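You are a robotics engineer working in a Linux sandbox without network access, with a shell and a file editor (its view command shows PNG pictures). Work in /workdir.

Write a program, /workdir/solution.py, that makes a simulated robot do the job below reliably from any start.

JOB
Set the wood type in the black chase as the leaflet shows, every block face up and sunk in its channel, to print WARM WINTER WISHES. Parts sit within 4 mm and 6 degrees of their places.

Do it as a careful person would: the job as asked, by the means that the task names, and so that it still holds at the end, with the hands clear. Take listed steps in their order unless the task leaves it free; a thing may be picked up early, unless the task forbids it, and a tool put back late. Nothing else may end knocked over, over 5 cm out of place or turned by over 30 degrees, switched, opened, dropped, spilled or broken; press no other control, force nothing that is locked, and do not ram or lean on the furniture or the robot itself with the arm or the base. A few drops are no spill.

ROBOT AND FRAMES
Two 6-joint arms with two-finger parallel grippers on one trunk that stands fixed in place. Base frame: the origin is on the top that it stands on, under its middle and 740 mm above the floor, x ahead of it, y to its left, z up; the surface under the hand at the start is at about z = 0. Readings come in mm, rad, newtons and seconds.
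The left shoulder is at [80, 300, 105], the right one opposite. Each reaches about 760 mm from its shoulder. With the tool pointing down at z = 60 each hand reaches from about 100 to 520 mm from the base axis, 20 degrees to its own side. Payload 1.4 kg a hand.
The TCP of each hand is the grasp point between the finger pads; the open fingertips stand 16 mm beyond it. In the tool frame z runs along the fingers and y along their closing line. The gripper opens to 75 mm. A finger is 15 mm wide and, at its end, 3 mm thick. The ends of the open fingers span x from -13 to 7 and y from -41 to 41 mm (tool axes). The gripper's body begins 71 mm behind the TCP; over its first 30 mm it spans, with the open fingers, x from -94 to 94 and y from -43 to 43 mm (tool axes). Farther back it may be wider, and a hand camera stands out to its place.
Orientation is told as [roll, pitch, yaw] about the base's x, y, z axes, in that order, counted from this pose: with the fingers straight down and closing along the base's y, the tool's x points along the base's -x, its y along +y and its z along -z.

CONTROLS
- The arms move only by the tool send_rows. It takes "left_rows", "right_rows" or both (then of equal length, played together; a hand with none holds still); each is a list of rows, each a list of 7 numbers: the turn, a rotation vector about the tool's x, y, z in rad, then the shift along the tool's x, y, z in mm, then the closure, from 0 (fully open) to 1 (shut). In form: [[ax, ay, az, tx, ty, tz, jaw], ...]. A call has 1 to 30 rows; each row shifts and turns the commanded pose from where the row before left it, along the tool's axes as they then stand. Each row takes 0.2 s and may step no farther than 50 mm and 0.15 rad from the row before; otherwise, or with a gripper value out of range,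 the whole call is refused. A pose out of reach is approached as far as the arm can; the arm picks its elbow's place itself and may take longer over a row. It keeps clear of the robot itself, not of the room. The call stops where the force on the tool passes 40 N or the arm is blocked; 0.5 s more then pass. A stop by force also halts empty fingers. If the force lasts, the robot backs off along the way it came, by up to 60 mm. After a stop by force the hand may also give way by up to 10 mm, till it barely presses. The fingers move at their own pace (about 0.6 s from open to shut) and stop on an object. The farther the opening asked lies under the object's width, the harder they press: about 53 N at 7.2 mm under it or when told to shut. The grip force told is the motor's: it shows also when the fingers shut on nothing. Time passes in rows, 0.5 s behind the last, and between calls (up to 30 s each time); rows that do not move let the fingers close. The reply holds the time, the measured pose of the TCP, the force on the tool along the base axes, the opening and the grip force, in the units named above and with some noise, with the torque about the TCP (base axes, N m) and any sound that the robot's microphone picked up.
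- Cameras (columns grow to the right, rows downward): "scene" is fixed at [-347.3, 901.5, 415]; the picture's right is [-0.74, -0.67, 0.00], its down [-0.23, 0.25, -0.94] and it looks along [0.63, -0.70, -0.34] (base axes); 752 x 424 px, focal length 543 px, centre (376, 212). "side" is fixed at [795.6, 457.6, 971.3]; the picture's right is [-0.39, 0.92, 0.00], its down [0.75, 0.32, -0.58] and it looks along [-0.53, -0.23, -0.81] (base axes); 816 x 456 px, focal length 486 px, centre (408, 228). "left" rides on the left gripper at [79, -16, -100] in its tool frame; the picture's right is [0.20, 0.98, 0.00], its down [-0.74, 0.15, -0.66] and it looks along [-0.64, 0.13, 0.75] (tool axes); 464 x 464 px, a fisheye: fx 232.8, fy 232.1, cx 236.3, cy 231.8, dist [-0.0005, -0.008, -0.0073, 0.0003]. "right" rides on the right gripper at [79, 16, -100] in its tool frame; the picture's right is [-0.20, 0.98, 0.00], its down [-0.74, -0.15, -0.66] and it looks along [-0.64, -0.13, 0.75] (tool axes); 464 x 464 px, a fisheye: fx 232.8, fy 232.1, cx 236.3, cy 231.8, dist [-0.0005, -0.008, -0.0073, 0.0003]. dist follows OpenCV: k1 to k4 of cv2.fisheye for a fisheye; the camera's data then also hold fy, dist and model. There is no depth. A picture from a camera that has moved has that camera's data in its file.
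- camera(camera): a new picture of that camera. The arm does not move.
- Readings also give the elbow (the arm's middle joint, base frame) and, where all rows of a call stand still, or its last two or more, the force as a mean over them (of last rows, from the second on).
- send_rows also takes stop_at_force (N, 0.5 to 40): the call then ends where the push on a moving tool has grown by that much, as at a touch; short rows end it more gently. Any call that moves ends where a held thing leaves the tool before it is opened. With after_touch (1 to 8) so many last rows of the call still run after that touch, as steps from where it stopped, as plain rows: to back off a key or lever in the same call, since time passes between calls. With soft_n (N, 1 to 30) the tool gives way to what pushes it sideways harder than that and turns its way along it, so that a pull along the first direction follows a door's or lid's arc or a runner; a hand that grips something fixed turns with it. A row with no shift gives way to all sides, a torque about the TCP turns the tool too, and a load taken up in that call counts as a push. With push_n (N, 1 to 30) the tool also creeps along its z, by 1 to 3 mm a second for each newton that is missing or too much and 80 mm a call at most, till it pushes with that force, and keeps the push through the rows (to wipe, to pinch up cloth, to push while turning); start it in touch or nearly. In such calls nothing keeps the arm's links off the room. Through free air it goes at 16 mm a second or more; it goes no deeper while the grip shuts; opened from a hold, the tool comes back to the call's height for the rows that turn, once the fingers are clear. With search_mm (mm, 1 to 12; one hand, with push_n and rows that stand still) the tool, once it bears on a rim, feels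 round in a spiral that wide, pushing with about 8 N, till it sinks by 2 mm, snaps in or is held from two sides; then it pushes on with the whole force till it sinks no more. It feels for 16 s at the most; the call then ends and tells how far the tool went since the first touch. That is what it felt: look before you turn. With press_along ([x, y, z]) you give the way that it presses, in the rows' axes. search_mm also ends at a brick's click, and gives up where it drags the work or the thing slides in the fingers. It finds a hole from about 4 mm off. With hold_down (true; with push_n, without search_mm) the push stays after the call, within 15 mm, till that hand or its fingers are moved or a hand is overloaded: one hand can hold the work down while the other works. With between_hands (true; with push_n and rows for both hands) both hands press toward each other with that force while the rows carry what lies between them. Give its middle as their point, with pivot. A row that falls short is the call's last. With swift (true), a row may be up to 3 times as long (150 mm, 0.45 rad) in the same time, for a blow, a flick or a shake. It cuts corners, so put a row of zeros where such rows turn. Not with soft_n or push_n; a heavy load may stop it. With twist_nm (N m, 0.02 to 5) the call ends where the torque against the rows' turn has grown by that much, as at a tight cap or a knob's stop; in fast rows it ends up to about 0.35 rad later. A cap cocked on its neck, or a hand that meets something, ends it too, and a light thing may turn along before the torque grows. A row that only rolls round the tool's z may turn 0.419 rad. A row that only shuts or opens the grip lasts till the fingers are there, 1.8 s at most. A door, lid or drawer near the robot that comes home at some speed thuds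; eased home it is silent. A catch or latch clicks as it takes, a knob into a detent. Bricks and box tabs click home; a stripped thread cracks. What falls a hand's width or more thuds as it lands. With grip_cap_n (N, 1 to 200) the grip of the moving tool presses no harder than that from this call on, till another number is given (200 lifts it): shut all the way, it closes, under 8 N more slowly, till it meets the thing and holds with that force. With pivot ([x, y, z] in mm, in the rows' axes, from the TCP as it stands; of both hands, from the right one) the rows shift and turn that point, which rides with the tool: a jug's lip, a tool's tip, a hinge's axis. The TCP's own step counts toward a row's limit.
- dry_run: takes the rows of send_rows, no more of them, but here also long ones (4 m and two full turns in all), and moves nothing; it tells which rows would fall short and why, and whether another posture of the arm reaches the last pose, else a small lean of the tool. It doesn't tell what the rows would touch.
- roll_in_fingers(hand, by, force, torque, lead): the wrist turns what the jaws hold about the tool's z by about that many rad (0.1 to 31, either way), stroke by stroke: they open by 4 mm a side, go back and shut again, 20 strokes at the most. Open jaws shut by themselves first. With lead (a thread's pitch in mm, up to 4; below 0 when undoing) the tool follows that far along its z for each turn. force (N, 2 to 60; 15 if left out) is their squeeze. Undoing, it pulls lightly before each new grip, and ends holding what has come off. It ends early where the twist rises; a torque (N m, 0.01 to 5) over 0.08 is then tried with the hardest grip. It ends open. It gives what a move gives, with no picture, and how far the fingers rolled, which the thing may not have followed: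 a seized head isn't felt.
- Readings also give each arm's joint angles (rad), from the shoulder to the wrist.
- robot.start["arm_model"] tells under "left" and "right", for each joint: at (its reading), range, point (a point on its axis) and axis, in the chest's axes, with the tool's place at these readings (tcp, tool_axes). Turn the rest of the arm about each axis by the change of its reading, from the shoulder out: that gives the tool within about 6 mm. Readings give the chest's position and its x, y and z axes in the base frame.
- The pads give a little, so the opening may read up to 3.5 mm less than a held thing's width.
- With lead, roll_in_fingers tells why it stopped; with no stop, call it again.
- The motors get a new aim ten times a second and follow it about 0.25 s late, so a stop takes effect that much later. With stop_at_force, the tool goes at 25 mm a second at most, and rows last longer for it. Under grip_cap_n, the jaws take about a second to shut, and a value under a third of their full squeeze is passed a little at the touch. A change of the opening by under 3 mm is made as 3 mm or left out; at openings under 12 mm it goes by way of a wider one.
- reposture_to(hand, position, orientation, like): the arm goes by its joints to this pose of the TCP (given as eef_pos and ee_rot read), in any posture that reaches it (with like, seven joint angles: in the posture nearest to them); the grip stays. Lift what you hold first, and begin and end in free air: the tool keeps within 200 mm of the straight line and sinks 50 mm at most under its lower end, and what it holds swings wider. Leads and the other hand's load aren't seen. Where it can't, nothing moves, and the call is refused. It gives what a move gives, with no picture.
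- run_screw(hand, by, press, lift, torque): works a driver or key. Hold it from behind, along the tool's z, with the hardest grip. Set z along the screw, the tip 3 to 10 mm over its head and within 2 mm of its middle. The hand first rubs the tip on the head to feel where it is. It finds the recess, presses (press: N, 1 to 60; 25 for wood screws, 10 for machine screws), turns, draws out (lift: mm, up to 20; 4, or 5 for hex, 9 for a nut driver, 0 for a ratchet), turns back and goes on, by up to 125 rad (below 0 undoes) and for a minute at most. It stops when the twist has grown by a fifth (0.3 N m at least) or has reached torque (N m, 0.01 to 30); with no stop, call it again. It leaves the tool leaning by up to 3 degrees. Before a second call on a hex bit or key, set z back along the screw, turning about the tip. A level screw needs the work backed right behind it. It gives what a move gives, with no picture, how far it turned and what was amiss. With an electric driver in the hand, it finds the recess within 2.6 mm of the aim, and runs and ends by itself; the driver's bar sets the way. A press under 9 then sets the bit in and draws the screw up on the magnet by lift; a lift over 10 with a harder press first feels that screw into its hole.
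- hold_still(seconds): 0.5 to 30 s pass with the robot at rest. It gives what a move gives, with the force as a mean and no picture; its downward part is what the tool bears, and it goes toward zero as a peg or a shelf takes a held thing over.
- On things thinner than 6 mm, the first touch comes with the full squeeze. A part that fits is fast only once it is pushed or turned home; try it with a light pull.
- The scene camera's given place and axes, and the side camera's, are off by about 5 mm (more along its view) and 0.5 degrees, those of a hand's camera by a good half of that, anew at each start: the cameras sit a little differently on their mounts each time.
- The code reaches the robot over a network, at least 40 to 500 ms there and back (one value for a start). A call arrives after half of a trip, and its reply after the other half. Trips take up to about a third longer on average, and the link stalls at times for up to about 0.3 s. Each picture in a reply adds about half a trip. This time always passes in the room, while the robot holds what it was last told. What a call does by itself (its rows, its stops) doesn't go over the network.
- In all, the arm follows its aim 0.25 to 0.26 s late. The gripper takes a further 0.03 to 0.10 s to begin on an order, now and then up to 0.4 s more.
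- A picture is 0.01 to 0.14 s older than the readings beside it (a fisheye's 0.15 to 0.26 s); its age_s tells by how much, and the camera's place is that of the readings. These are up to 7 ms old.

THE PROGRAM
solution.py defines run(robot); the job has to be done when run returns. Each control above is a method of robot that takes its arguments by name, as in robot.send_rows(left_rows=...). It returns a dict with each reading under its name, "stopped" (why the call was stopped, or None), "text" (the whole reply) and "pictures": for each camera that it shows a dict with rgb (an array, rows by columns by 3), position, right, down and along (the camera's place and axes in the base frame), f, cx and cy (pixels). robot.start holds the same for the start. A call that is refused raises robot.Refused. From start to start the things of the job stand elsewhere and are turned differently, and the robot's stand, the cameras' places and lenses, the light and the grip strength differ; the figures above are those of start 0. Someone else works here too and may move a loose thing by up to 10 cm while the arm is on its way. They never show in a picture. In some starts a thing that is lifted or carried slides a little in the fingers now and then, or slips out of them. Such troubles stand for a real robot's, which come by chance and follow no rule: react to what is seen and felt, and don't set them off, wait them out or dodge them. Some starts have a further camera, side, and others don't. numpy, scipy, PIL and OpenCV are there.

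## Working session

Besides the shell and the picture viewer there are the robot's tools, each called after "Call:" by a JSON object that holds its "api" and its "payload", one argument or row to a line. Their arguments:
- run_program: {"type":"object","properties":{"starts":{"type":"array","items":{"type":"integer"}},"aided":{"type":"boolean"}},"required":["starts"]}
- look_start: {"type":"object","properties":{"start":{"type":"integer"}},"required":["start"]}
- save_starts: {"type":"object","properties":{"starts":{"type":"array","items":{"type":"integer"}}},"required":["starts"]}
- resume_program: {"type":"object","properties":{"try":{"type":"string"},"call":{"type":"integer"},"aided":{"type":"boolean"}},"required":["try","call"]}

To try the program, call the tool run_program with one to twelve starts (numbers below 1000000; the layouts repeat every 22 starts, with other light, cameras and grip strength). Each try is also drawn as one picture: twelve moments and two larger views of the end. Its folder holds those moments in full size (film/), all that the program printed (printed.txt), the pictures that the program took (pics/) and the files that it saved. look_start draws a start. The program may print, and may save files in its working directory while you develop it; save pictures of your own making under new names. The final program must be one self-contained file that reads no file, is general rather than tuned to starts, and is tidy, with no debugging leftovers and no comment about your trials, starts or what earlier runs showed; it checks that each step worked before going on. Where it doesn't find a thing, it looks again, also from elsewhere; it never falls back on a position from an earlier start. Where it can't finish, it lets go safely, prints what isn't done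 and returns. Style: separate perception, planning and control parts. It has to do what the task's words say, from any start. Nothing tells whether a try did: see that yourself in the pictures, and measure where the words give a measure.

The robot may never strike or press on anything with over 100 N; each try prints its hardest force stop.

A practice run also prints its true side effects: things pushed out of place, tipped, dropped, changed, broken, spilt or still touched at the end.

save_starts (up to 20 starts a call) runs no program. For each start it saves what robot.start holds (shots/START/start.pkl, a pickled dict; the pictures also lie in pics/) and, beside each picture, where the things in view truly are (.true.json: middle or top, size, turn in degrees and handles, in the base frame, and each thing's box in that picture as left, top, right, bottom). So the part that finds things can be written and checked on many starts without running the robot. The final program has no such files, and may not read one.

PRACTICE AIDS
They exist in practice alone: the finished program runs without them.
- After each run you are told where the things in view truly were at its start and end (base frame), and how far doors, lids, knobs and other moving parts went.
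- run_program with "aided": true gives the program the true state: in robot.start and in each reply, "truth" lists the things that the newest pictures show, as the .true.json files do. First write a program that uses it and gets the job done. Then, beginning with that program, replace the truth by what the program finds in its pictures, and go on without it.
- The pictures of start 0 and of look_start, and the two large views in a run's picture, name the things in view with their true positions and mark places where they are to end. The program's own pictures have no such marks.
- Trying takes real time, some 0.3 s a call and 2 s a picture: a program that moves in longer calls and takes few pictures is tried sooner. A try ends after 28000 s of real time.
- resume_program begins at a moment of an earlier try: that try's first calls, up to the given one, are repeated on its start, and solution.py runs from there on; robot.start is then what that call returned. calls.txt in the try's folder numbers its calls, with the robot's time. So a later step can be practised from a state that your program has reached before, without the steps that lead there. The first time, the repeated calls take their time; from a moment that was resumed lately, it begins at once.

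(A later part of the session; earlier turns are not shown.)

```bash
cd /workdir/dev; cat build.py; python3 build.py final; wc -l ../solution.py; cat x8.py x6.py; cat ../src/j_control.py
```

```text
import glob,sys
txt=''.join(open(f).read() for f in sorted(glob.glob('/workdir/src/*.py')))
open('/workdir/dev/sol.py','w').write(txt)
if 'trace' in sys.argv: open('/workdir/solution.py','w').write(txt+open('/workdir/dev/trace.py').read()+''.join(open(a).read() for a in sys.argv[2:]))
if 'final' in sys.argv: open('/workdir/solution.py','w').write(txt)
2593 ../solution.py

# practice: topple the I into its channel
STEPS = STEPS[2:] + STEPS[:2]
_pick = Compositor.pick_up
_SAB = dict(done=False)
def _sabotage(s, arm, T):
    _pick(s, arm, T)
    b, k = s.bench, T.block
    if _SAB["done"] or not T.slot or k.sort.name != "I": return
    _SAB["done"] = True; rng = np.random.default_rng(int(abs(arm.robot.start["left_eef_pos"][2]) * 10))
    hold = T.hold
    s.bring(arm, T); hold = T.hold
    n = 200
    poses = b.chase.pose @ shift(0, rng.uniform(5, 25), 0) @ T.slot.pose() @ turn(Z, np.pi * rng.integers(0, 2, n)) @ turn(Y, rng.uniform(.75, 1.15, n) * rng.choice((-1, 1), n))
    tools = raised(poses @ hold, T.load, 29)
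    tools = tools[s.planner.posture_cost(arm.side, tools) < 3]
    if not len(tools): _out("NO DROP"); return
    s.hover(arm, tools[0], T.load)
    arm.glide(shift(z=-8) @ tools[0], touches=True)
    arm.set_opening(50); arm.set_opening(FULL_OPENING); arm.glide(shift(z=25) @ arm.tool); arm.set_opening(0)
    _out("DROPPED", k.sort.name, (arm.tool @ inv(hold))[:3, 3].round())
    raise Setback("sabotage")
Compositor.pick_up = _sabotage
_work = Compositor.work_on
def _work_on(s, slot):
    if s.bench.slots.index(slot) > 2: raise Setback("enough")
    return _work(s, slot)
Compositor.work_on = _work_on


# practice: drop blocks on purpose, and let the real recovery deal with it
_pick = Compositor.pick_up
_SAB = dict(done=set(), n=0)
def _sabotage(s, arm, T):
    _pick(s, arm, T)
    b, k = s.bench, T.block
    i = next(i for i, slot in enumerate(b.slots) if slot.block is None)
    seed = int(abs(arm.robot.start["left_eef_pos"][2]) * 10)
    if i in _SAB["done"] or k.fallen or i not in _AT: return
    _SAB["done"].add(i); rng = np.random.default_rng(seed + i)
    kind = _KINDS[(seed + len(_SAB["done"])) % len(_KINDS)]
    hold = T.hold
    if kind == "chase":
        tools = raised(shift(*(b.chase.pose @ b.slots[i].pose())[:2, 3] + rng.normal(0, 20, 2), 11.5) @ turn(Z, rng.uniform(0, 6.3, 90)) @ turn(X, rng.uniform(-.35, .35, 90)) @ turn(Y, rng.uniform(-.6, .6, 90) * (not k.sort.is_border)) @ hold, T.load)
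    else:
        tools = raised(k.pose @ turn(X, rng.uniform(.7, 1.1, 90) * rng.choice((-1, 1), 90)) @ turn(Y, rng.uniform(-.9, .9, 90) * (not k.sort.is_border)) @ hold, T.load, 40 if kind == "toss" else 75)
    tools = tools[s.planner.posture_cost(arm.side, tools) < 2]
    if not len(tools): return
    s.hover(arm, tools[0], T.load)
    arm.set_opening(FULL_OPENING); arm.set_opening(0)
    _out("DROPPED", k.sort.name, kind, (arm.tool @ inv(hold))[:3, 3].round())
    raise Setback("sabotage")
Compositor.pick_up = _sabotage
_AT, _KINDS = (0, 2, 3, 4), ("toss", "chase", "high")
_init = Bench.__init__
def _few(b, x): _init(b, x); b.few = True
_work = Compositor.work_on
def _work_on(s, slot):
    if s.bench.slots.index(slot) > max(_AT): raise Setback("enough")
    return _work(s, slot)
Compositor.work_on = _work_on


# ======================================================================================
# Control
# ======================================================================================

class Setback(Exception):
    """Something did not go as planned; another try may do it."""


class Blocked(Setback):
    """A move was not begun, as its way is not free."""


class Jammed(Setback):
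    """Something is in the way in a channel."""


FINGERS_DOWN = np.diag([-1.0, 1.0, -1.0])  # the tool's axes when its orientation reads zero


def read_pose(reply, side):
    pose = shift(*reply[f"{side}_eef_pos"])
    pose[:3, :3] = Rotation.from_euler("xyz", reply[f"{side}_ee_rot"]).as_matrix() @ FINGERS_DOWN
    return pose


class Lead:
    """How far each joint's command has to lie ahead of its reading, for sag and friction; learnt from the moves."""

    FRICTION = np.array([3.5, 13, 8, 9, 8, 7]) * 1e-3
    SCATTER = 0.003

    def __init__(self, chain):
        self.chain = chain
        self.information = np.tile(np.diag(1 / np.square([0.006, 0.01, 0.003, 0.002])), (6, 1, 1))
        self.evidence = self.information[:, 2] * self.FRICTION[:, None]

    def terms(self, joints, pulling):
        twists = self.chain.twists(joints)
        lever = (twists[:3].T + np.cross(twists[3:].T, self.chain.tool(joints)[:3, 3]))[:, Z] / 300
        return np.stack([np.ones(6), lever, pulling, pulling * lever], 1)

    def needed(self, joints, pulling):
        weights = np.linalg.solve(self.information, self.evidence[..., None])[..., 0]
        return (weights * self.terms(joints, pulling)).sum(1)

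    def learn(self, command, joints, pulling, moved):
        terms = self.terms(joints, pulling) * moved[:, None] / self.SCATTER
        self.information += terms[:, :, None] * terms[:, None]
        self.evidence += terms * (command - joints)[:, None] / self.SCATTER


class Arm:
    """One arm with its gripper and camera. Joint angles are those that the arm reads, poses are true ones."""

    ROW_SHIFT, ROW_TURN, ROWS_A_CALL = 48.0, 0.145, 30
    LEAST_MOVE = 0.0015  # of a joint
    GREATEST_MISS = (0.02, 0.045, 0.045, 0.045, 0.045, 0.03)  # that sag and friction account for

    def __init__(self, robot, side):
        self.robot, self.side = robot, side
        self.model = ArmModel(side, robot.start["pictures"][side], read_pose(robot.start, side))
        self.chain = self.model.chain
        self.lead = Lead(self.chain)
        self.closure = 0.0
        self.barred = []  # poses, as read, that the robot has refused
        self.read(robot.start)
        self.command, self.pulling = self.joints.copy(), np.zeros(6)

    def read(self, reply):
        self.joints = self.chain.joints(read_pose(reply, self.side))
        self.opening = reply[f"{self.side}_gripper_width"]

    @property
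    def tool(self):
        return self.model.tool(self.joints)

    def look(self):
        return self.model.view(self.robot.camera(camera=self.side)["pictures"][self.side], self.opening)

    def anchor(self):
        """Rows are steps from the pose last commanded: make sure which that is. Only in free air."""
        pose = self.chain.tool(self.command)
        angles = Rotation.from_matrix(pose[:3, :3] @ FINGERS_DOWN).as_euler("xyz")
        try:
            self.read(self.robot.reposture_to(hand=self.side, position=pose[:3, 3].tolist(), orientation=angles.tolist()))
        except self.robot.Refused:
            self.guess_command()

    def guess_command(self):
        self.pulling = np.zeros(6)
        self.command = self.joints + self.lead.needed(self.joints, self.pulling)

    def rows(self, poses):
        return [[*np.roll(to_step(inv(a) @ b), 3).tolist(), self.closure] for a, b in zip(poses, poses[1:])]

    def still(self, count):
        return [[0.0] * 6 + [self.closure]] * count

    def rehearse(self, poses):
        """Ask the robot whether it would go through these commanded poses."""
        poses = poses[np.unique(np.linspace(0, len(poses) - 1, self.ROWS_A_CALL + 1).round().astype(int))]
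        try:
            verdict = self.robot.dry_run(**{f"{self.side}_rows": self.rows(poses)})["text"]
        except self.robot.Refused as refusal:
            raise Blocked("the way is too long") from refusal
        short = re.findall(r"\d+", verdict.split("(")[0]) if "fall short" in verdict else []
        if short and (int(short[0]) > 1 or int(short[-1]) == len(poses) - 1):
            self.barred += [poses[int(row)] for row in short]
            raise Blocked(f"the {self.side} arm would come too near the robot itself")

    def send(self, rows):
        for first in range(0, len(rows), self.ROWS_A_CALL):
            reply = self.robot.send_rows(**{f"{self.side}_rows": rows[first:first + self.ROWS_A_CALL]})
            self.read(reply)
            if reply["stopped"] or "out of reach" in reply["text"]:
                self.guess_command()
                raise Setback(f"the {self.side} arm stopped short: {reply['stopped'] or 'out of reach'}")

    def follow(self, path, rest=1, touches=False):
        """Lead the joints through these angles, a row or more for each, and rest; whether they got about there."""
        command, pulling, reached, travelled = self.command, self.pulling, self.joints, np.zeros(6)
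        poses = [self.chain.tool(command)]
        for joints in path:
            moves = np.abs(joints - reached) > self.LEAST_MOVE
            before, pulling = pulling, np.where(moves, np.sign(joints - reached), pulling)
            travelled = travelled * (pulling == before) + moves * np.abs(joints - reached)
            ahead = np.clip(joints + self.lead.needed(joints, pulling), Chain.LOW + 0.003, Chain.HIGH - 0.003)
            command, reached = np.where(moves, ahead, command), np.where(moves, joints, reached)
            first, last = poses[-1], self.chain.tool(command)
            step = to_step(inv(first) @ last)
            count = int(max(norm(step[:3]) / self.ROW_SHIFT, norm(step[3:]) / self.ROW_TURN)) + 1
            poses += [blend(first, last, part) for part in np.linspace(0, 1, count + 1)[1:]]
        if not touches:
            self.rehearse(np.array(poses))
        self.command, self.pulling = command, pulling
        self.send(self.rows(poses) + self.still(rest))
        arrived = (np.abs(self.joints - path[-1]) < self.GREATEST_MISS).all()
        if arrived and not touches:
            self.lead.learn(command, self.joints, pulling, travelled > 0.015)
        return arrived

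    def travel(self, path):
        """Go along a finely spaced way through free air at a brisk pace, easing in and out."""
        tools = self.chain.tool(path)
        turns = Rotation.from_matrix(tools[:, :3, :3])
        effort = np.maximum(norm(np.diff(tools[:, :3, 3], axis=0), axis=1) / 40,
                            (turns[:-1].inv() * turns[1:]).magnitude() / 0.125)
        effort = np.r_[0, np.cumsum(effort + 1e-9)]
        count = int(effort[-1]) + 1
        marks = np.unique(np.r_[0.35, np.arange(1, count + 1), count - 0.45, count - 0.12]) * effort[-1] / count
        if not self.follow(np.stack([np.interp(marks, effort, angles) for angles in path.T], 1), rest=2):
            self.anchor()

    def move(self, tools, **how):
        self.follow(self.model.joints(np.array(tools), nearest=True), **how)

    def glide(self, tool, step=9.0, **how):
        """Go straight to a pose."""
        start = self.tool
        count = int(norm((tool - start)[:3, 3]) / step) + 1
        self.move([blend(start, tool, part) for part in np.r_[np.arange(1, count), count - 0.3, count] / count], **how)

    def miss(self, tool, tolerance):
        """How far the tool is off a pose, as a vector; if that is much, once it has stopped creeping."""
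        for _ in range(4):
            before = self.tool
            if norm((before - tool)[:3, 3]) > tolerance:
                self.send(self.still(1))
            if norm((self.tool - before)[:3, 3]) < 1:
                break
        return (self.tool - tool)[:3, 3]

    def settle(self, tool, tolerance, tries=3, free=False):
        """Correct what is left of a move, more boldly in free air; gives the miss that remains."""
        goal = aim = self.model.joints(tool, nearest=True)
        for _ in range(tries):
            if norm(self.miss(tool, tolerance)) <= tolerance:
                break
            reach = 0.06 if free else 0.02
            aim = aim + 0.4 * np.clip(goal - self.joints, -reach, reach)
            self.follow([aim], touches=True)
            tolerance += 0.4
        return (self.tool - tool)[:3, 3]

    def set_opening(self, opening):
        closure = float(np.clip(1 - opening / FULL_OPENING, 0, 1))
        if closure != self.closure:
            self.closure = closure
            self.send(self.still(2))
```

```bash
cd /workdir; cat src/h_bench.py; cat src/b_facts.py
```

```text
# ---- What is known of the bench ----

IN_CHASE = (4, 2, 4, 0.08, 0.08, 0.08)  # leeway for a block that has been set
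SLIPS_IN_CHASE = ([(along, 0, 0, 0, 0, 0) for along in (4, -4, 8, -8)]
                  + [(0, way * 2, 6, way * 0.3, 0, 0) for way in (1, -1)] + [(0, 0, 6, 0, way * 0.3, 0) for way in (1, -1)]
                  + [(0, 0, 6, 0, way * 0.06, 0) for way in (1, -1)] + [(0, 0, CHANNEL_DEPTH, 0, 0, 0)])


@dataclass(eq=False)
class Thing:
    """The chase or a block, with the sightings of it during the first survey."""
    pose: np.ndarray
    sort: Sort = None
    sure: bool = True  # of its sort
    sightings: list = field(default_factory=list)
    misses: int = 0  # pictures in a row that should have shown it and did not
    fallen: bool = False  # it may lie any way up, and is only roughly measured

    @property
    def box(self):
        return self.pose, self.sort.half


class Slot:
    """The place of one block in the form. A line is set from its -y end, each block against the one before."""

    def __init__(self, channel, index, before):
        self.x, self.channel_end, line = channel
        widths = [SORTS[name].width for name in line]
        self.sort, self.before, self.closes_line = SORTS[line[index]], before, index == len(line) - 1
        self.packed = sum(widths[:index]) + widths[index] / 2 - self.channel_end
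        self.slack = 2 * self.channel_end - sum(widths)
        self.spread = self.packed + self.slack * (index + 1) / (len(line) + 1)
        self.name = f"{line[index]} of {line}" if len(line) > 1 else f"{'far' if self.x > 0 else 'near'} border"
        self.block = None

    def pose(self, y=None):
        """In the chase's frame, of the block sunk in its channel."""
        return shift(self.x, self.spread if y is None else y, TYPE_HEIGHT / 2 - CHANNEL_DEPTH) @ turn(Z, -np.pi / 2)

    def holds(self, pose, leniency=1.0):
        """Whether a block at this pose in the chase's frame is sunk here, face up and the right way round."""
        offset = inv(self.pose()) @ pose
        misses = np.abs(np.r_[offset[:3, 3], offset[2, :2]])
        right_way = offset[0, X] > 0 or self.sort.name in EITHER_WAY_UP + NEARLY_EITHER_WAY_UP
        allowed = np.array([10, 2.8, 3.3, min(0.2, 3 / self.sort.half[X]), 0.14]) * leniency
        return right_way and offset[2, Z] > 0 and (misses < allowed).all()


def slots_of(step):
    slots = []
    for channel in step:
        for index in range(len(channel[2])):
            slots.append(Slot(channel, index, slots[-1] if index else None))
    return slots


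FOOT_BOXES = [box_between(np.eye(4), *spans) for spans in FEET]


def leaflet_boxes(pose, doubt):
    half_width = LEAFLET_HALF_WIDTH + doubt
    return [box_between(pose @ turn(Y, LEAFLET_LEAN), (-2 - doubt / 3, 6), (-half_width, half_width), (0, LEAFLET_LENGTH)),
            box_between(pose, (95, LEAFLET_FOOTING), (60 - half_width, half_width - 60), (0, 170))]


STEEP = 0.95  # the greatest slant from which a block is told for sure


def well_seen(cameras, lens, clear, points, slant=STEEP, boxes=()):
    """Per camera pose, whether it shows the surroundings of each point from steeply enough above."""
    inner = cv2.erode(clear, np.ones((31, 31)), borderValue=0)
    seen = np.zeros(cameras.shape[:-2] + (len(points),), bool)
    for camera, row in zip(cameras.reshape(-1, 4, 4), seen.reshape(-1, len(points))):
        rays = points - camera[:3, 3]
        row[:] = np.hypot(rays[:, X], rays[:, Y]) < -slant * rays[:, Z]
        if row.any():
            row[row] = sample(inner, lens.project(rays[row] @ camera[:3, :3])) > 0.99
        if row.any():
            row[row] = in_sight(camera, points[row], boxes)
    return seen


class Bench:
    """The chase, the furniture and the blocks, and which parts of the top still need a look."""

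    CELL = 20.0

    def __init__(self, sighting):
        self.chase = Thing(levelled(sighting.pose, CHASE_TOP), sightings=[sighting])
        self.leaflet = None
        self.blocks = []
        self.slots = [slot for step in STEPS for slot in slots_of(step)]
        self.furnish()
        steps = [np.arange(low, high, self.CELL) for low, high in WORKPLACE]
        cells = carry(self.chase.pose, np.stack(np.meshgrid(*steps, 0), -1).reshape(-1, 3))
        self.cells = cells[cells[:, X] > 0] * (1, 1, 0) + (0, 0, STENCILS.HEIGHT)
        self.doubt = np.ones(len(self.cells))
        self.bare = np.zeros(len(self.cells), bool)
        self.clues = np.zeros(len(self.cells))  # how likely a fallen block lies there
        self.searched = False  # since a block was last lost
        self.surveying = True  # while nothing has been moved, all pictures serve to measure the arms

    def furnish(self):
        floor = levelled(self.chase.pose, 0)
        own = (floor @ shift(CHASE_OUTSIDE[X] + 35), 50) if self.leaflet is None else (self.leaflet, 3)
        self.furniture = (leaflet_boxes(*own) + leaflet_boxes(floor @ shift(*NEXT_LEAFLET) @ turn(Z, np.pi), 12)
                          + [box_between(floor, x, y, (0, height)) for x, y, height in NEXT_THINGS]
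                          + FOOT_BOXES)

    @property
    def chase_box(self):
        return self.chase.pose @ shift(z=-CHASE_TOP / 2), np.r_[CHASE_OUTSIDE, CHASE_TOP / 2]

    @property
    def loose(self):
        fast = [slot.block for slot in self.slots]
        return [block for block in self.blocks if block not in fast]

    @property
    def strays(self):
        """The blocks that have fallen, or lie on the chase and are not set."""
        return [block for block in self.loose if block.fallen or self.over_chase(block.pose[:3, 3], 8)]

    def stock(self):
        """Per sort, how many more blocks have been found than the form needs."""
        stock = Counter(block.sort for block in self.blocks if block.sure)
        stock.subtract(slot.sort for slot in self.slots)
        return stock

    def missing(self):
        return -self.stock()

    def wanting(self):
        """Whether to search on: a block is missing, and no fallen one is known, which might hide it and so comes first."""
        return bool(self.missing()) and not any(block.fallen for block in self.blocks)

    def end_survey(self):
        self.surveying = False
        for thing in self.blocks + [self.chase]:
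            thing.sightings = []

    def over_chase(self, points, margin=0.0):
        return box_distance(points, self.chase.pose, np.r_[CHASE_OUTSIDE, 1e3]) < margin

    def floor(self, points):
        """The height of the table, the chase's top or a channel's bottom under these points, reckoned on the high side."""
        x, y, _ = carry(inv(self.chase.pose), points).T
        in_channel = np.any([(np.abs(x - slot.x) < slot.sort.half[Y] - 2) & (np.abs(y) < slot.channel_end - 3)
                             for slot in self.slots], 0)
        return self.over_chase(points, 2) * CHASE_TOP - in_channel * (CHANNEL_DEPTH - 3)

    def measure_chase(self, view, held=None):
        """The chase's pose as this picture shows it, or else as it was; what lies in it is moved along."""
        found = sight_chase(view, self.chase.pose, self.blocks) or search_chase(view)
        if found is None:
            return self.chase.pose
        pose = levelled(found.pose, CHASE_TOP)
        for block in self.blocks:
            if block is not held and self.over_chase(block.pose[:3, 3]):
                block.pose = pose @ inv(self.chase.pose) @ block.pose
        self.chase.pose = pose
        return found.pose

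    def measure_in_chase(self, view, block, chase):
        """Bring a block on the chase up to date; chase is its pose in this picture. False if the block is not seen."""
        found = sight_loosely(view, block.sort, chase @ inv(self.chase.pose) @ block.pose, IN_CHASE, SLIPS_IN_CHASE)
        if found:
            block.pose = self.chase.pose @ inv(chase) @ found.pose
        return found is not None

    def seat(self, slot, y=None):
        """A slot's block can only lie sunk and straight, behind those before it; by default about where it was seen."""
        place = inv(self.chase.pose) @ slot.block.pose
        y = np.clip(place[1, 3] if y is None else y, slot.packed, slot.channel_end - slot.sort.half[X])
        slot.block.pose = self.chase.pose @ slot.pose(y) @ turn(Z, np.pi * (place[1, X] > 0))

    def find_fallen(self, views, place):
        """A missing block that these pictures show about a place, however it lies, or None."""
        surplus, loose = +self.stock(), self.loose
        solids = ([(TABLE, *box_between(levelled(self.chase.pose, 0), *WORKPLACE, (-50, 0)))]
                  + chase_solids(self.chase.pose) + [(ANYTHING, *box) for box in self.furniture]
                  + [(block.sort, *block.box) for block in self.blocks
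                     if block.sure and not (block.sort in surplus and block in loose)])
        evidence = []
        for view in views:
            chase = sight_chase(view, self.chase.pose, self.blocks)
            evidence.append(Evidence(replace(view, pose=self.chase.pose @ inv(chase.relative)) if chase else view, solids))
        steps = np.arange(-110, 111, 4)
        points = np.stack(np.meshgrid(place[X] + steps, place[Y] + steps, (10, 18, 26, 38)), -1).reshape(-1, 3)
        fits = [(*fit_stray(evidence, sort, seed, solids), sort)
                for seed in stray_seeds(evidence, points[self.in_workplace(points)]) for sort in self.missing()]
        support, pose, sort = max(fits, key=lambda fit: fit[0], default=(0, None, None))
        return Thing(pose, sort, fallen=True) if support > 0.24 else None

    def in_workplace(self, points):
        return (box_distance(points, *box_between(self.chase.pose, *WORKPLACE, (-50, 50))) < 0) & (points[..., X] > 0)

    def near(self, place, radius):
        return norm((self.cells - place)[:, :2], axis=1) < radius

    def lose(self, block):
        """The block is not where it was: forget it, and look round there."""
        self.blocks.remove(block)
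        near = self.near(block.pose[:3, 3], 130 + block.sort.half[X])
        self.doubt[near], self.bare[near], self.searched = 1, False, False
        self.clues[self.near(block.pose[:3, 3], 0.75 * self.CELL)] = 2

    def suspect_chase(self):
        self.clues[self.over_chase(self.cells, -30)] = 0.2

    def forget_table(self):
        self.blocks = [block for block in self.blocks if block.fallen or self.over_chase(block.pose[:3, 3], 8)]
        self.doubt[:], self.bare[:] = 1, False

    def study(self, view, measured=None):
        """Bring the blocks on the table up to date with a picture; one may have been measured in it already."""
        screens = self.furniture + ([(measured.pose, measured.sort.half + 3)] if measured else [])
        plan = Overhead(view, STENCILS.HEIGHT, 2, 1.2 * (view.pose[2, 3] - STENCILS.HEIGHT), screens)
        for block in self.loose:
            if block is not measured and block not in self.strays:
                self.review(block, plan, screens)
        wanted = self.in_workplace(plan.points) & ~self.over_chase(plan.points, 12)
        for pose, half in self.furniture + [block.box for block in self.blocks if block.sure]:
            wanted &= self.beside(view, plan.points, pose, half)
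        for guesses in border_guesses(plan, wanted):
            self.add(plan, *identify(view, guesses))
        for block in self.blocks:
            if block.sort.is_border:
                wanted &= self.beside(view, plan.points, *block.box)
        for guesses in STENCILS.guesses(plan, wanted):
            self.add(plan, *identify(view, guesses))
        self.tick_off(plan, wanted)

    @staticmethod
    def beside(view, points, pose, half):
        """Whether the camera's rays through these points miss a box and its surroundings."""
        eye = view.pose[:3, 3]
        return in_sight(view.pose, eye + (points - eye) * (eye[Z] / (eye[Z] - points[..., Z:])), [(pose, half + 5)])

    def review(self, block, plan, screens):
        """Measure a known block anew if the picture shows it well, and forget it if it is gone."""
        view, outline = plan.view, carry(block.pose, block.sort.corners[4:] * (0.6, 1, 1))
        ray = block.pose[:3, 3] - view.pose[:3, 3]
        if norm(ray[:2]) > -ray[Z] or not (view.shows(outline) & in_sight(view.pose, outline, screens)).all():
            return
        found, supplanted = verify_block(view, block.sort, block.pose) if block.sure else (None, True)
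        if found and found.misfit < GOOD_FIT + 0.03:
            if norm((found.pose - block.pose)[:2, 3]) > 30:
                block.sightings = []
            block.pose, block.misses = levelled(found.pose, TYPE_HEIGHT / 2), 0
            block.sightings += [found] * self.surveying
        elif supplanted:
            self.blocks.remove(block)
        else:
            block.misses += 1
            bared = sample(np.float32(plan.bare), plan.cells(outline)).sum() > 1.5
            if bared or (self.surveying and block.misses > np.clip(len(block.sightings), 1, 2)):
                self.lose(block)

    def add(self, plan, sighting, sure):
        if sighting and plan.on_table(sighting.pose, sighting.sort.half):
            block = Thing(levelled(sighting.pose, TYPE_HEIGHT / 2), sighting.sort, sure, [sighting])
            if not any(other.sure for other in self.overlapping(block)):
                self.admit(block)

    def overlapping(self, block):
        points = carry(block.pose, spaced(block.sort.half * [(-0.8, 0, 0), (0.8, 0, 0)], 8))
        return [other for other in self.loose if box_distance(points, *other.box).min() < (0 if block.fallen else 4)]

    def admit(self, block):
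        """Take a block into the list, in the stead of those that were thought to lie in its place."""
        self.blocks = [other for other in self.blocks if other not in self.overlapping(block)] + [block]

    def tick_off(self, plan, wanted):
        """Note where the table is bare, where it needs another look, and where wood lies that is no known block."""
        view, cells = plan.view, plan.cells(self.cells)
        bare = sample(cv2.erode(np.float32(plan.bare), np.ones((9, 9))), cells) > 0.99
        self.doubt[well_seen(view.pose, view.lens, view.clear, self.cells)] *= 0.3
        self.bare = bare | (self.bare & (sample(blur(np.float32(plan.woody), 3), cells) < 0.05))
        self.doubt[bare | self.over_chase(self.cells, 10)] = 0
        wood = sample(blur(np.float32(plan.woody & wanted), 4), cells)
        self.clues = np.where(wood > 0.3, np.maximum(self.clues, wood), self.clues * ~(bare & (self.clues <= 1)))
        for block in self.blocks:
            gap = box_distance(self.cells, *block.box)
            self.doubt[gap < 22] = 0 if block.sure else 1.5
            self.clues[(gap < 22) & (self.clues <= 1)] *= not block.sure
# ======================================================================================
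# The job's facts
# ======================================================================================

TYPE_HEIGHT, RELIEF = 23.0, 2.5  # of a block, and of the face that stands on its body
LINE_DEPTH, BORDER_DEPTH, CHANNEL_PLAY = 34.0, 17.0, 1.5
DIAMOND_PITCH = 17.0

# The chase's frame: origin in the middle of its top, the red mark toward -x.
CHASE_TOP, CHANNEL_DEPTH = 15.7, 12.0
CHASE_OUTSIDE, CHASE_INSIDE = (126.75, 111.6), (111.75, 96.6)  # half sizes
RAILS = ((17.75, 37.75), (73.25, 93.25))  # x from and to, on either side of the middle
RED_MARK = (-124.4, -114.0, 35.5)  # x from and to, half its length

# The leaflet's steps. Each fills channels: x, half length, and the type from -y to +y, so that it reads in mirror.
STEPS = (((102.5, 96.6, "="), (-102.5, 96.6, "=")),
         ((55.5, 96.6, "*WARM*"),),
         ((0.0, 91.1, "WINTER"),),
         ((-55.5, 84.8, "WISHES"),))

TABLE_GREY, SHADED_WOOD, PALE_WOOD = (0.455, 0.465, 0.46), (0.36, 0.28, 0.17), (0.86, 0.77, 0.62)
BLACK, RED, GREEN = (0.29, 0.27, 0.26), (0.7, 0.3, 0.3), (0.28, 0.45, 0.33)
```

Call:
{"api": "run_program", "payload": {
  "starts": [78,79,80,82,84,85]
}}

```text
start 78: the program ran to its end; ended at 1214 s after 748 calls; force stops 0; side effects: none; picture: runs/029_start78/film.png
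truly, at the start (base frame, mm): diamond border block middle [438.0, 278.0, 12.0], turned -90.0 degrees; diamond border block middle [523.0, -298.0, 12.0], turned 139.0 degrees; star block middle [444.0, -405.0, 12.0], turned -120.0 degrees; letter w block middle [297.0, -332.0, 12.0], turned 1.0 degrees; letter a block middle [229.0, -202.0, 12.0], turned -134.0 degrees; letter r block middle [609.0, 291.0, 12.0], turned 86.0 degrees; letter m block middle [169.0, 40.0, 12.0], turned -86.0 degrees; star block middle [100.0, -68.0, 12.0], turned 110.0 degrees; letter w block middle [372.0, 424.0, 12.0], turned 36.0 degrees; letter i block middle [356.0, -176.0, 12.0], turned 134.0 degrees; letter n block middle [105.0, 9.0, 12.0], turned 76.0 degrees; letter t block middle [167.0, -88.0, 12.0], turned -97.0 degrees; letter e block middle [320.0, 171.0, 12.0], turned 79.0 degrees; letter r block middle [155.0, 225.0, 12.0], turned 133.0 degrees; letter w block middle [217.0, 334.0, 12.0], turned 98.0 degrees; letter i block middle [220.0, 178.0, 12.0], turned 24.0 degrees
truly, at the end (base frame, mm): diamond border block middle [438.0, 19.0, 15.0], turned -90.0 degrees; diamond border block middle [233.0, 19.0, 15.0], turned -90.0 degrees; star block middle [390.0, -65.0, 15.0], turned 90.0 degrees; letter w block middle [279.0, -42.0, 15.0], turned -90.0 degrees; letter a block middle [390.0, 5.0, 15.0], turned -90.0 degrees; letter r block middle [335.0, 96.0, 15.0], turned -90.0 degrees; letter m block middle [391.0, 73.0, 15.0], turned -90.0 degrees; star block middle [390.0, 105.0, 15.0], turned 90.0 degrees; letter w block middle [335.0, -49.0, 15.0], turned -90.0 degrees; letter i block middle [334.0, -19.0, 15.0], turned -90.0 degrees; letter n block middle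 [335.0, 6.0, 15.0], turned -90.0 degrees; letter t block middle [335.0, 41.0, 15.0], turned -90.0 degrees; letter e block middle [335.0, 68.0, 15.0], turned -90.0 degrees; letter r block middle [390.0, 38.0, 15.0], turned -90.0 degrees; letter w block middle [391.0, -32.0, 15.0], turned -90.0 degrees; letter i block middle [280.0, -12.0, 15.0], turned -90.0 degrees
The form is set.

start 79: the program ran to its end; ended at 1364 s after 922 calls; force stops 0; side effects: none; picture: runs/029_start79/film.png
truly, at the start (base frame, mm): diamond border block middle [386.0, 114.0, 12.0], turned -2.0 degrees; diamond border block middle [355.0, -476.0, 12.0], turned 17.0 degrees; star block middle [152.0, -351.0, 12.0], turned 21.0 degrees; letter w block middle [423.0, -376.0, 12.0], turned -4.0 degrees; letter a block middle [262.0, -547.0, 12.0], turned -82.0 degrees; letter r block middle [292.0, 177.0, 12.0], turned -83.0 degrees; letter m block middle [123.0, 25.0, 12.0], turned 42.0 degrees; star block middle [310.0, -295.0, 12.0], turned -63.0 degrees; letter w block middle [374.0, 309.0, 12.0], turned 111.0 degrees; letter i block middle [281.0, -225.0, 12.0], turned 89.0 degrees; letter n block middle [117.0, -135.0, 12.0], turned -43.0 degrees; letter t block middle [482.0, -369.0, 12.0], turned 163.0 degrees; letter e block middle [131.0, -64.0, 12.0], turned 27.0 degrees; letter r block middle [144.0, 281.0, 12.0], turned -23.0 degrees; letter w block middle [89.0, 150.0, 12.0], turned -132.0 degrees; letter i block middle [466.0, 73.0, 12.0], turned 70.0 degrees
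truly, at the end (base frame, mm): diamond border block middle [233.0, -80.0, 15.0], turned -90.0 degrees; diamond border block middle [438.0, -81.0, 15.0], turned -90.0 degrees; star block middle [390.0, 5.0, 15.0], turned -90.0 degrees; letter w block middle [391.0, -132.0, 15.0], turned -90.0 degrees; letter a block middle [391.0, -95.0, 15.0], turned -90.0 degrees; letter r block middle [390.0, -62.0, 15.0], turned -90.0 degrees; letter m block middle [391.0, -27.0, 15.0], turned -90.0 degrees; star block middle [390.0, -165.0, 15.0], turned 90.0 degrees; letter w block middle [280.0, -142.0, 15.0], turned -90.0 degrees; letter i block middle [334.0, -119.0, 15.0], turned -90.0 degrees; letter n block middle [335.0, -94.0, 15.0], turned -90.0 degrees; letter t block middle [335.0, -59.0, 15.0], turned -90.0 degrees; letter e block middle [280.0, -36.0, 15.0], turned -90.0 degrees; letter r block middle [335.0, -4.0, 15.0], turned -90.0 degrees; letter w block middle [335.0, -149.0, 15.0], turned -90.0 degrees; letter i block middle [279.0, -112.0, 15.0], turned 90.0 degrees
The form is set.

start 80: the program ran to its end; ended at 1255 s after 851 calls; force stops 0; side effects: none; picture: runs/029_start80/film.png
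truly, at the start (base frame, mm): diamond border block middle [419.0, 464.0, 12.0], turned -93.0 degrees; diamond border block middle [515.0, -97.0, 12.0], turned -51.0 degrees; star block middle [250.0, -135.0, 12.0], turned 70.0 degrees; letter w block middle [447.0, 41.0, 12.0], turned -140.0 degrees; letter a block middle [343.0, -199.0, 12.0], turned -171.0 degrees; letter r block middle [340.0, 544.0, 12.0], turned 143.0 degrees; letter m block middle [65.0, 478.0, 12.0], turned 136.0 degrees; star block middle [417.0, -198.0, 12.0], turned 17.0 degrees; letter w block middle [279.0, 409.0, 12.0], turned -28.0 degrees; letter i block middle [137.0, -112.0, 12.0], turned 77.0 degrees; letter n block middle [222.0, -62.0, 12.0], turned -12.0 degrees; letter t block middle [222.0, 59.0, 12.0], turned 77.0 degrees; letter e block middle [184.0, 488.0, 12.0], turned 23.0 degrees; letter r block middle [146.0, 294.0, 12.0], turned -114.0 degrees; letter w block middle [135.0, 683.0, 12.0], turned -32.0 degrees; letter i block middle [516.0, 618.0, 12.0], turned 148.0 degrees
truly, at the end (base frame, mm): diamond border block middle [437.0, 219.0, 15.0], turned -90.0 degrees; diamond border block middle [232.0, 220.0, 15.0], turned -90.0 degrees; star block middle [390.0, 135.0, 15.0], turned 90.0 degrees; letter w block middle [279.0, 158.0, 15.0], turned -90.0 degrees; letter a block middle [390.0, 205.0, 15.0], turned -90.0 degrees; letter r block middle [390.0, 238.0, 15.0], turned -90.0 degrees; letter m block middle [390.0, 273.0, 15.0], turned -90.0 degrees; star block middle [391.0, 305.0, 15.0], turned 90.0 degrees; letter w block middle [390.0, 168.0, 15.0], turned -90.0 degrees; letter i block middle [334.0, 181.0, 15.0], turned 90.0 degrees; letter n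 block middle [335.0, 206.0, 15.0], turned -90.0 degrees; letter t block middle [335.0, 241.0, 15.0], turned -90.0 degrees; letter e block middle [335.0, 268.0, 15.0], turned -90.0 degrees; letter r block middle [335.0, 296.0, 15.0], turned -90.0 degrees; letter w block middle [334.0, 151.0, 15.0], turned -90.0 degrees; letter i block middle [279.0, 188.0, 15.0], turned -90.0 degrees
The form is set.

start 82: the program ran to its end; ended at 1155 s after 848 calls; force stops 0; side effects: none; picture: runs/029_start82/film.png
truly, at the start (base frame, mm): diamond border block middle [524.0, 482.0, 12.0], turned 45.0 degrees; diamond border block middle [261.0, -342.0, 12.0], turned -147.0 degrees; star block middle [133.0, 208.0, 12.0], turned -30.0 degrees; letter w block middle [242.0, -97.0, 12.0], turned 49.0 degrees; letter a block middle [378.0, -153.0, 12.0], turned -131.0 degrees; letter r block middle [116.0, 425.0, 12.0], turned -143.0 degrees; letter m block middle [355.0, 447.0, 12.0], turned 73.0 degrees; star block middle [394.0, -79.0, 12.0], turned 163.0 degrees; letter w block middle [286.0, 301.0, 12.0], turned -126.0 degrees; letter i block middle [342.0, -52.0, 12.0], turned -12.0 degrees; letter n block middle [114.0, -116.0, 12.0], turned -163.0 degrees; letter t block middle [463.0, -158.0, 12.0], turned -62.0 degrees; letter e block middle [46.0, 171.0, 12.0], turned -12.0 degrees; letter r block middle [155.0, 564.0, 12.0], turned 15.0 degrees; letter w block middle [336.0, 372.0, 12.0], turned 179.0 degrees; letter i block middle [97.0, 516.0, 12.0], turned -94.0 degrees
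truly, at the end (base frame, mm): diamond border block middle [437.0, 119.0, 15.0], turned -90.0 degrees; diamond border block middle [233.0, 120.0, 15.0], turned -90.0 degrees; star block middle [390.0, 205.0, 15.0], turned -90.0 degrees; letter w block middle [391.0, 68.0, 15.0], turned -90.0 degrees; letter a block middle [391.0, 105.0, 15.0], turned -90.0 degrees; letter r block middle [335.0, 196.0, 15.0], turned -90.0 degrees; letter m block middle [390.0, 173.0, 15.0], turned -90.0 degrees; star block middle [391.0, 35.0, 15.0], turned -90.0 degrees; letter w block middle [334.0, 51.0, 15.0], turned -90.0 degrees; letter i block middle [280.0, 88.0, 15.0], turned 90.0 degrees; letter n block middle [334.0, 106.0, 15.0], turned -90.0 degrees; letter t block middle [334.0, 141.0, 15.0], turned -90.0 degrees; letter e block middle [280.0, 164.0, 15.0], turned -90.0 degrees; letter r block middle [390.0, 138.0, 15.0], turned -90.0 degrees; letter w block middle [280.0, 58.0, 15.0], turned -90.0 degrees; letter i block middle [334.0, 81.0, 15.0], turned 90.0 degrees
I of WISHES: the block does not sit in its place; trying again
The form is set.

start 84: the program ran to its end; ended at 1302 s after 593 calls; force stops 0; side effects: none; picture: runs/029_start84/film.png
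truly, at the start (base frame, mm): diamond border block middle [461.0, 397.0, 12.0], turned -101.0 degrees; diamond border block middle [421.0, -306.0, 12.0], turned -14.0 degrees; star block middle [105.0, 2.0, 12.0], turned -45.0 degrees; letter w block middle [105.0, 113.0, 12.0], turned 132.0 degrees; letter a block middle [449.0, -121.0, 12.0], turned -62.0 degrees; letter r block middle [300.0, 291.0, 12.0], turned 0.0 degrees; letter m block middle [303.0, 507.0, 12.0], turned -8.0 degrees; star block middle [241.0, -43.0, 12.0], turned -158.0 degrees; letter w block middle [581.0, 387.0, 12.0], turned 101.0 degrees; letter i block middle [209.0, -201.0, 12.0], turned 107.0 degrees; letter n block middle [373.0, -108.0, 12.0], turned -178.0 degrees; letter t block middle [180.0, -129.0, 12.0], turned 160.0 degrees; letter e block middle [125.0, 238.0, 12.0], turned 128.0 degrees; letter r block middle [350.0, 416.0, 12.0], turned -41.0 degrees; letter w block middle [236.0, 420.0, 12.0], turned 24.0 degrees; letter i block middle [219.0, 540.0, 12.0], turned -149.0 degrees
truly, at the end (base frame, mm): diamond border block middle [437.0, 120.0, 15.0], turned 90.0 degrees; diamond border block middle [405.0, -176.0, 12.0], turned 15.0 degrees; star block middle [105.0, 2.0, 12.0], turned -45.0 degrees; letter w block middle [105.0, 113.0, 12.0], turned 132.0 degrees; letter a block middle [446.0, -110.0, 12.0], turned -81.0 degrees; letter r block middle [300.0, 291.0, 12.0], turned 0.0 degrees; letter m block middle [303.0, 507.0, 12.0], turned -8.0 degrees; star block middle [241.0, -43.0, 12.0], turned -158.0 degrees; letter w block middle [581.0, 387.0, 12.0], turned 101.0 degrees; letter i block middle [209.0, -201.0, 12.0], turned 107.0 degrees; letter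 n block middle [373.0, -108.0, 12.0], turned -178.0 degrees; letter t block middle [180.0, -129.0, 12.0], turned 160.0 degrees; letter e block middle [125.0, 238.0, 12.0], turned 128.0 degrees; letter r block middle [350.0, 416.0, 12.0], turned -41.0 degrees; letter w block middle [236.0, 420.0, 12.0], turned 24.0 degrees; letter i block middle [219.0, 540.0, 12.0], turned -149.0 degrees
near border: the right arm stopped short: stopped in row 7 (right hand): the held thing left the tool; the commanded pose is now the measured one; trying again
near border: the block is not in the fingers; trying again
near border: the block is not in the fingers; trying again
near border: the block is not in the fingers; trying again
near border: the block is not in the fingers; trying again
near border: the block is not in the fingers; trying again
near border: the block is not in the fingers; trying again
near border: the block is not in the fingers; trying again
near border: the block is not in the fingers; trying again
near border: the block is not in the fingers; trying again
near border: the block is not in the fingers; trying again
near border: the block is not in the fingers; trying again
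near border: the block is not in the fingers; trying again
near border: the block is not in the fingers; trying again
near border: the block is not in the fingers; trying again
near border: the block is not in the fingers; trying again
near border: the block is not in the fingers; trying again
near border: the block is not in the fingers; trying again
near border: the block is not in the fingers; trying again
near border: the block is not in the fingers; trying again
Not done: the near border could not be set. Still open: near border, * of *WARM*, W of *WARM*, A of *WARM*, R of *WARM*, M of *WARM*, * of *WARM*, W of WINTER, I of WINTER, N of WINTER, T of WINTER, E of WINTER, R of WINTER, W of WISHES, I of WISHES, S of WISHES, H of WISHES, E of WISHES, S of WISHES.

start 85: the program ran to its end; ended at 1226 s after 777 calls; force stops 0; side effects: none; picture: runs/029_start85/film.png
truly, at the start (base frame, mm): diamond border block middle [509.0, 320.0, 12.0], turned -32.0 degrees; diamond border block middle [606.0, -321.0, 12.0], turned -62.0 degrees; star block middle [156.0, -136.0, 12.0], turned -134.0 degrees; letter w block middle [311.0, -346.0, 12.0], turned -148.0 degrees; letter a block middle [274.0, -439.0, 12.0], turned 51.0 degrees; letter r block middle [435.0, 194.0, 12.0], turned -177.0 degrees; letter m block middle [221.0, 327.0, 12.0], turned 29.0 degrees; star block middle [479.0, -262.0, 12.0], turned 78.0 degrees; letter w block middle [192.0, 181.0, 12.0], turned -150.0 degrees; letter i block middle [169.0, -408.0, 12.0], turned -163.0 degrees; letter n block middle [381.0, -289.0, 12.0], turned -145.0 degrees; letter t block middle [289.0, -238.0, 12.0], turned 132.0 degrees; letter e block middle [134.0, -67.0, 12.0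], turned -14.0 degrees; letter r block middle [85.0, 123.0, 12.0], turned -36.0 degrees; letter w block middle [364.0, 181.0, 12.0], turned -60.0 degrees; letter i block middle [374.0, 277.0, 12.0], turned 163.0 degrees
truly, at the end (base frame, mm): diamond border block middle [437.0, -31.0, 15.0], turned -90.0 degrees; diamond border block middle [233.0, -29.0, 15.0], turned -90.0 degrees; star block middle [390.0, -115.0, 15.0], turned -90.0 degrees; letter w block middle [390.0, -82.0, 15.0], turned -90.0 degrees; letter a block middle [390.0, -45.0, 15.0], turned -90.0 degrees; letter r block middle [335.0, 46.0, 15.0], turned -90.0 degrees; letter m block middle [391.0, 23.0, 15.0], turned -90.0 degrees; star block middle [391.0, 55.0, 15.0], turned 90.0 degrees; letter w block middle [335.0, -99.0, 15.0], turned -90.0 degrees; letter i block middle [334.0, -69.0, 15.0], turned -90.0 degrees; letter n block middle [335.0, -44.0, 15.0], turned -90.0 degrees; letter t block middle [336.0, -9.0, 15.0], turned -90.0 degrees; letter e block middle [336.0, 18.0, 15.0], turned -90.0 degrees; letter r block middle [390.0, -12.0, 15.0], turned -90.0 degrees; letter w block middle [280.0, -92.0, 15.0], turned -90.0 degrees; letter i block middle [279.0, -62.0, 15.0], turned 90.0 degrees
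The form is set.
```

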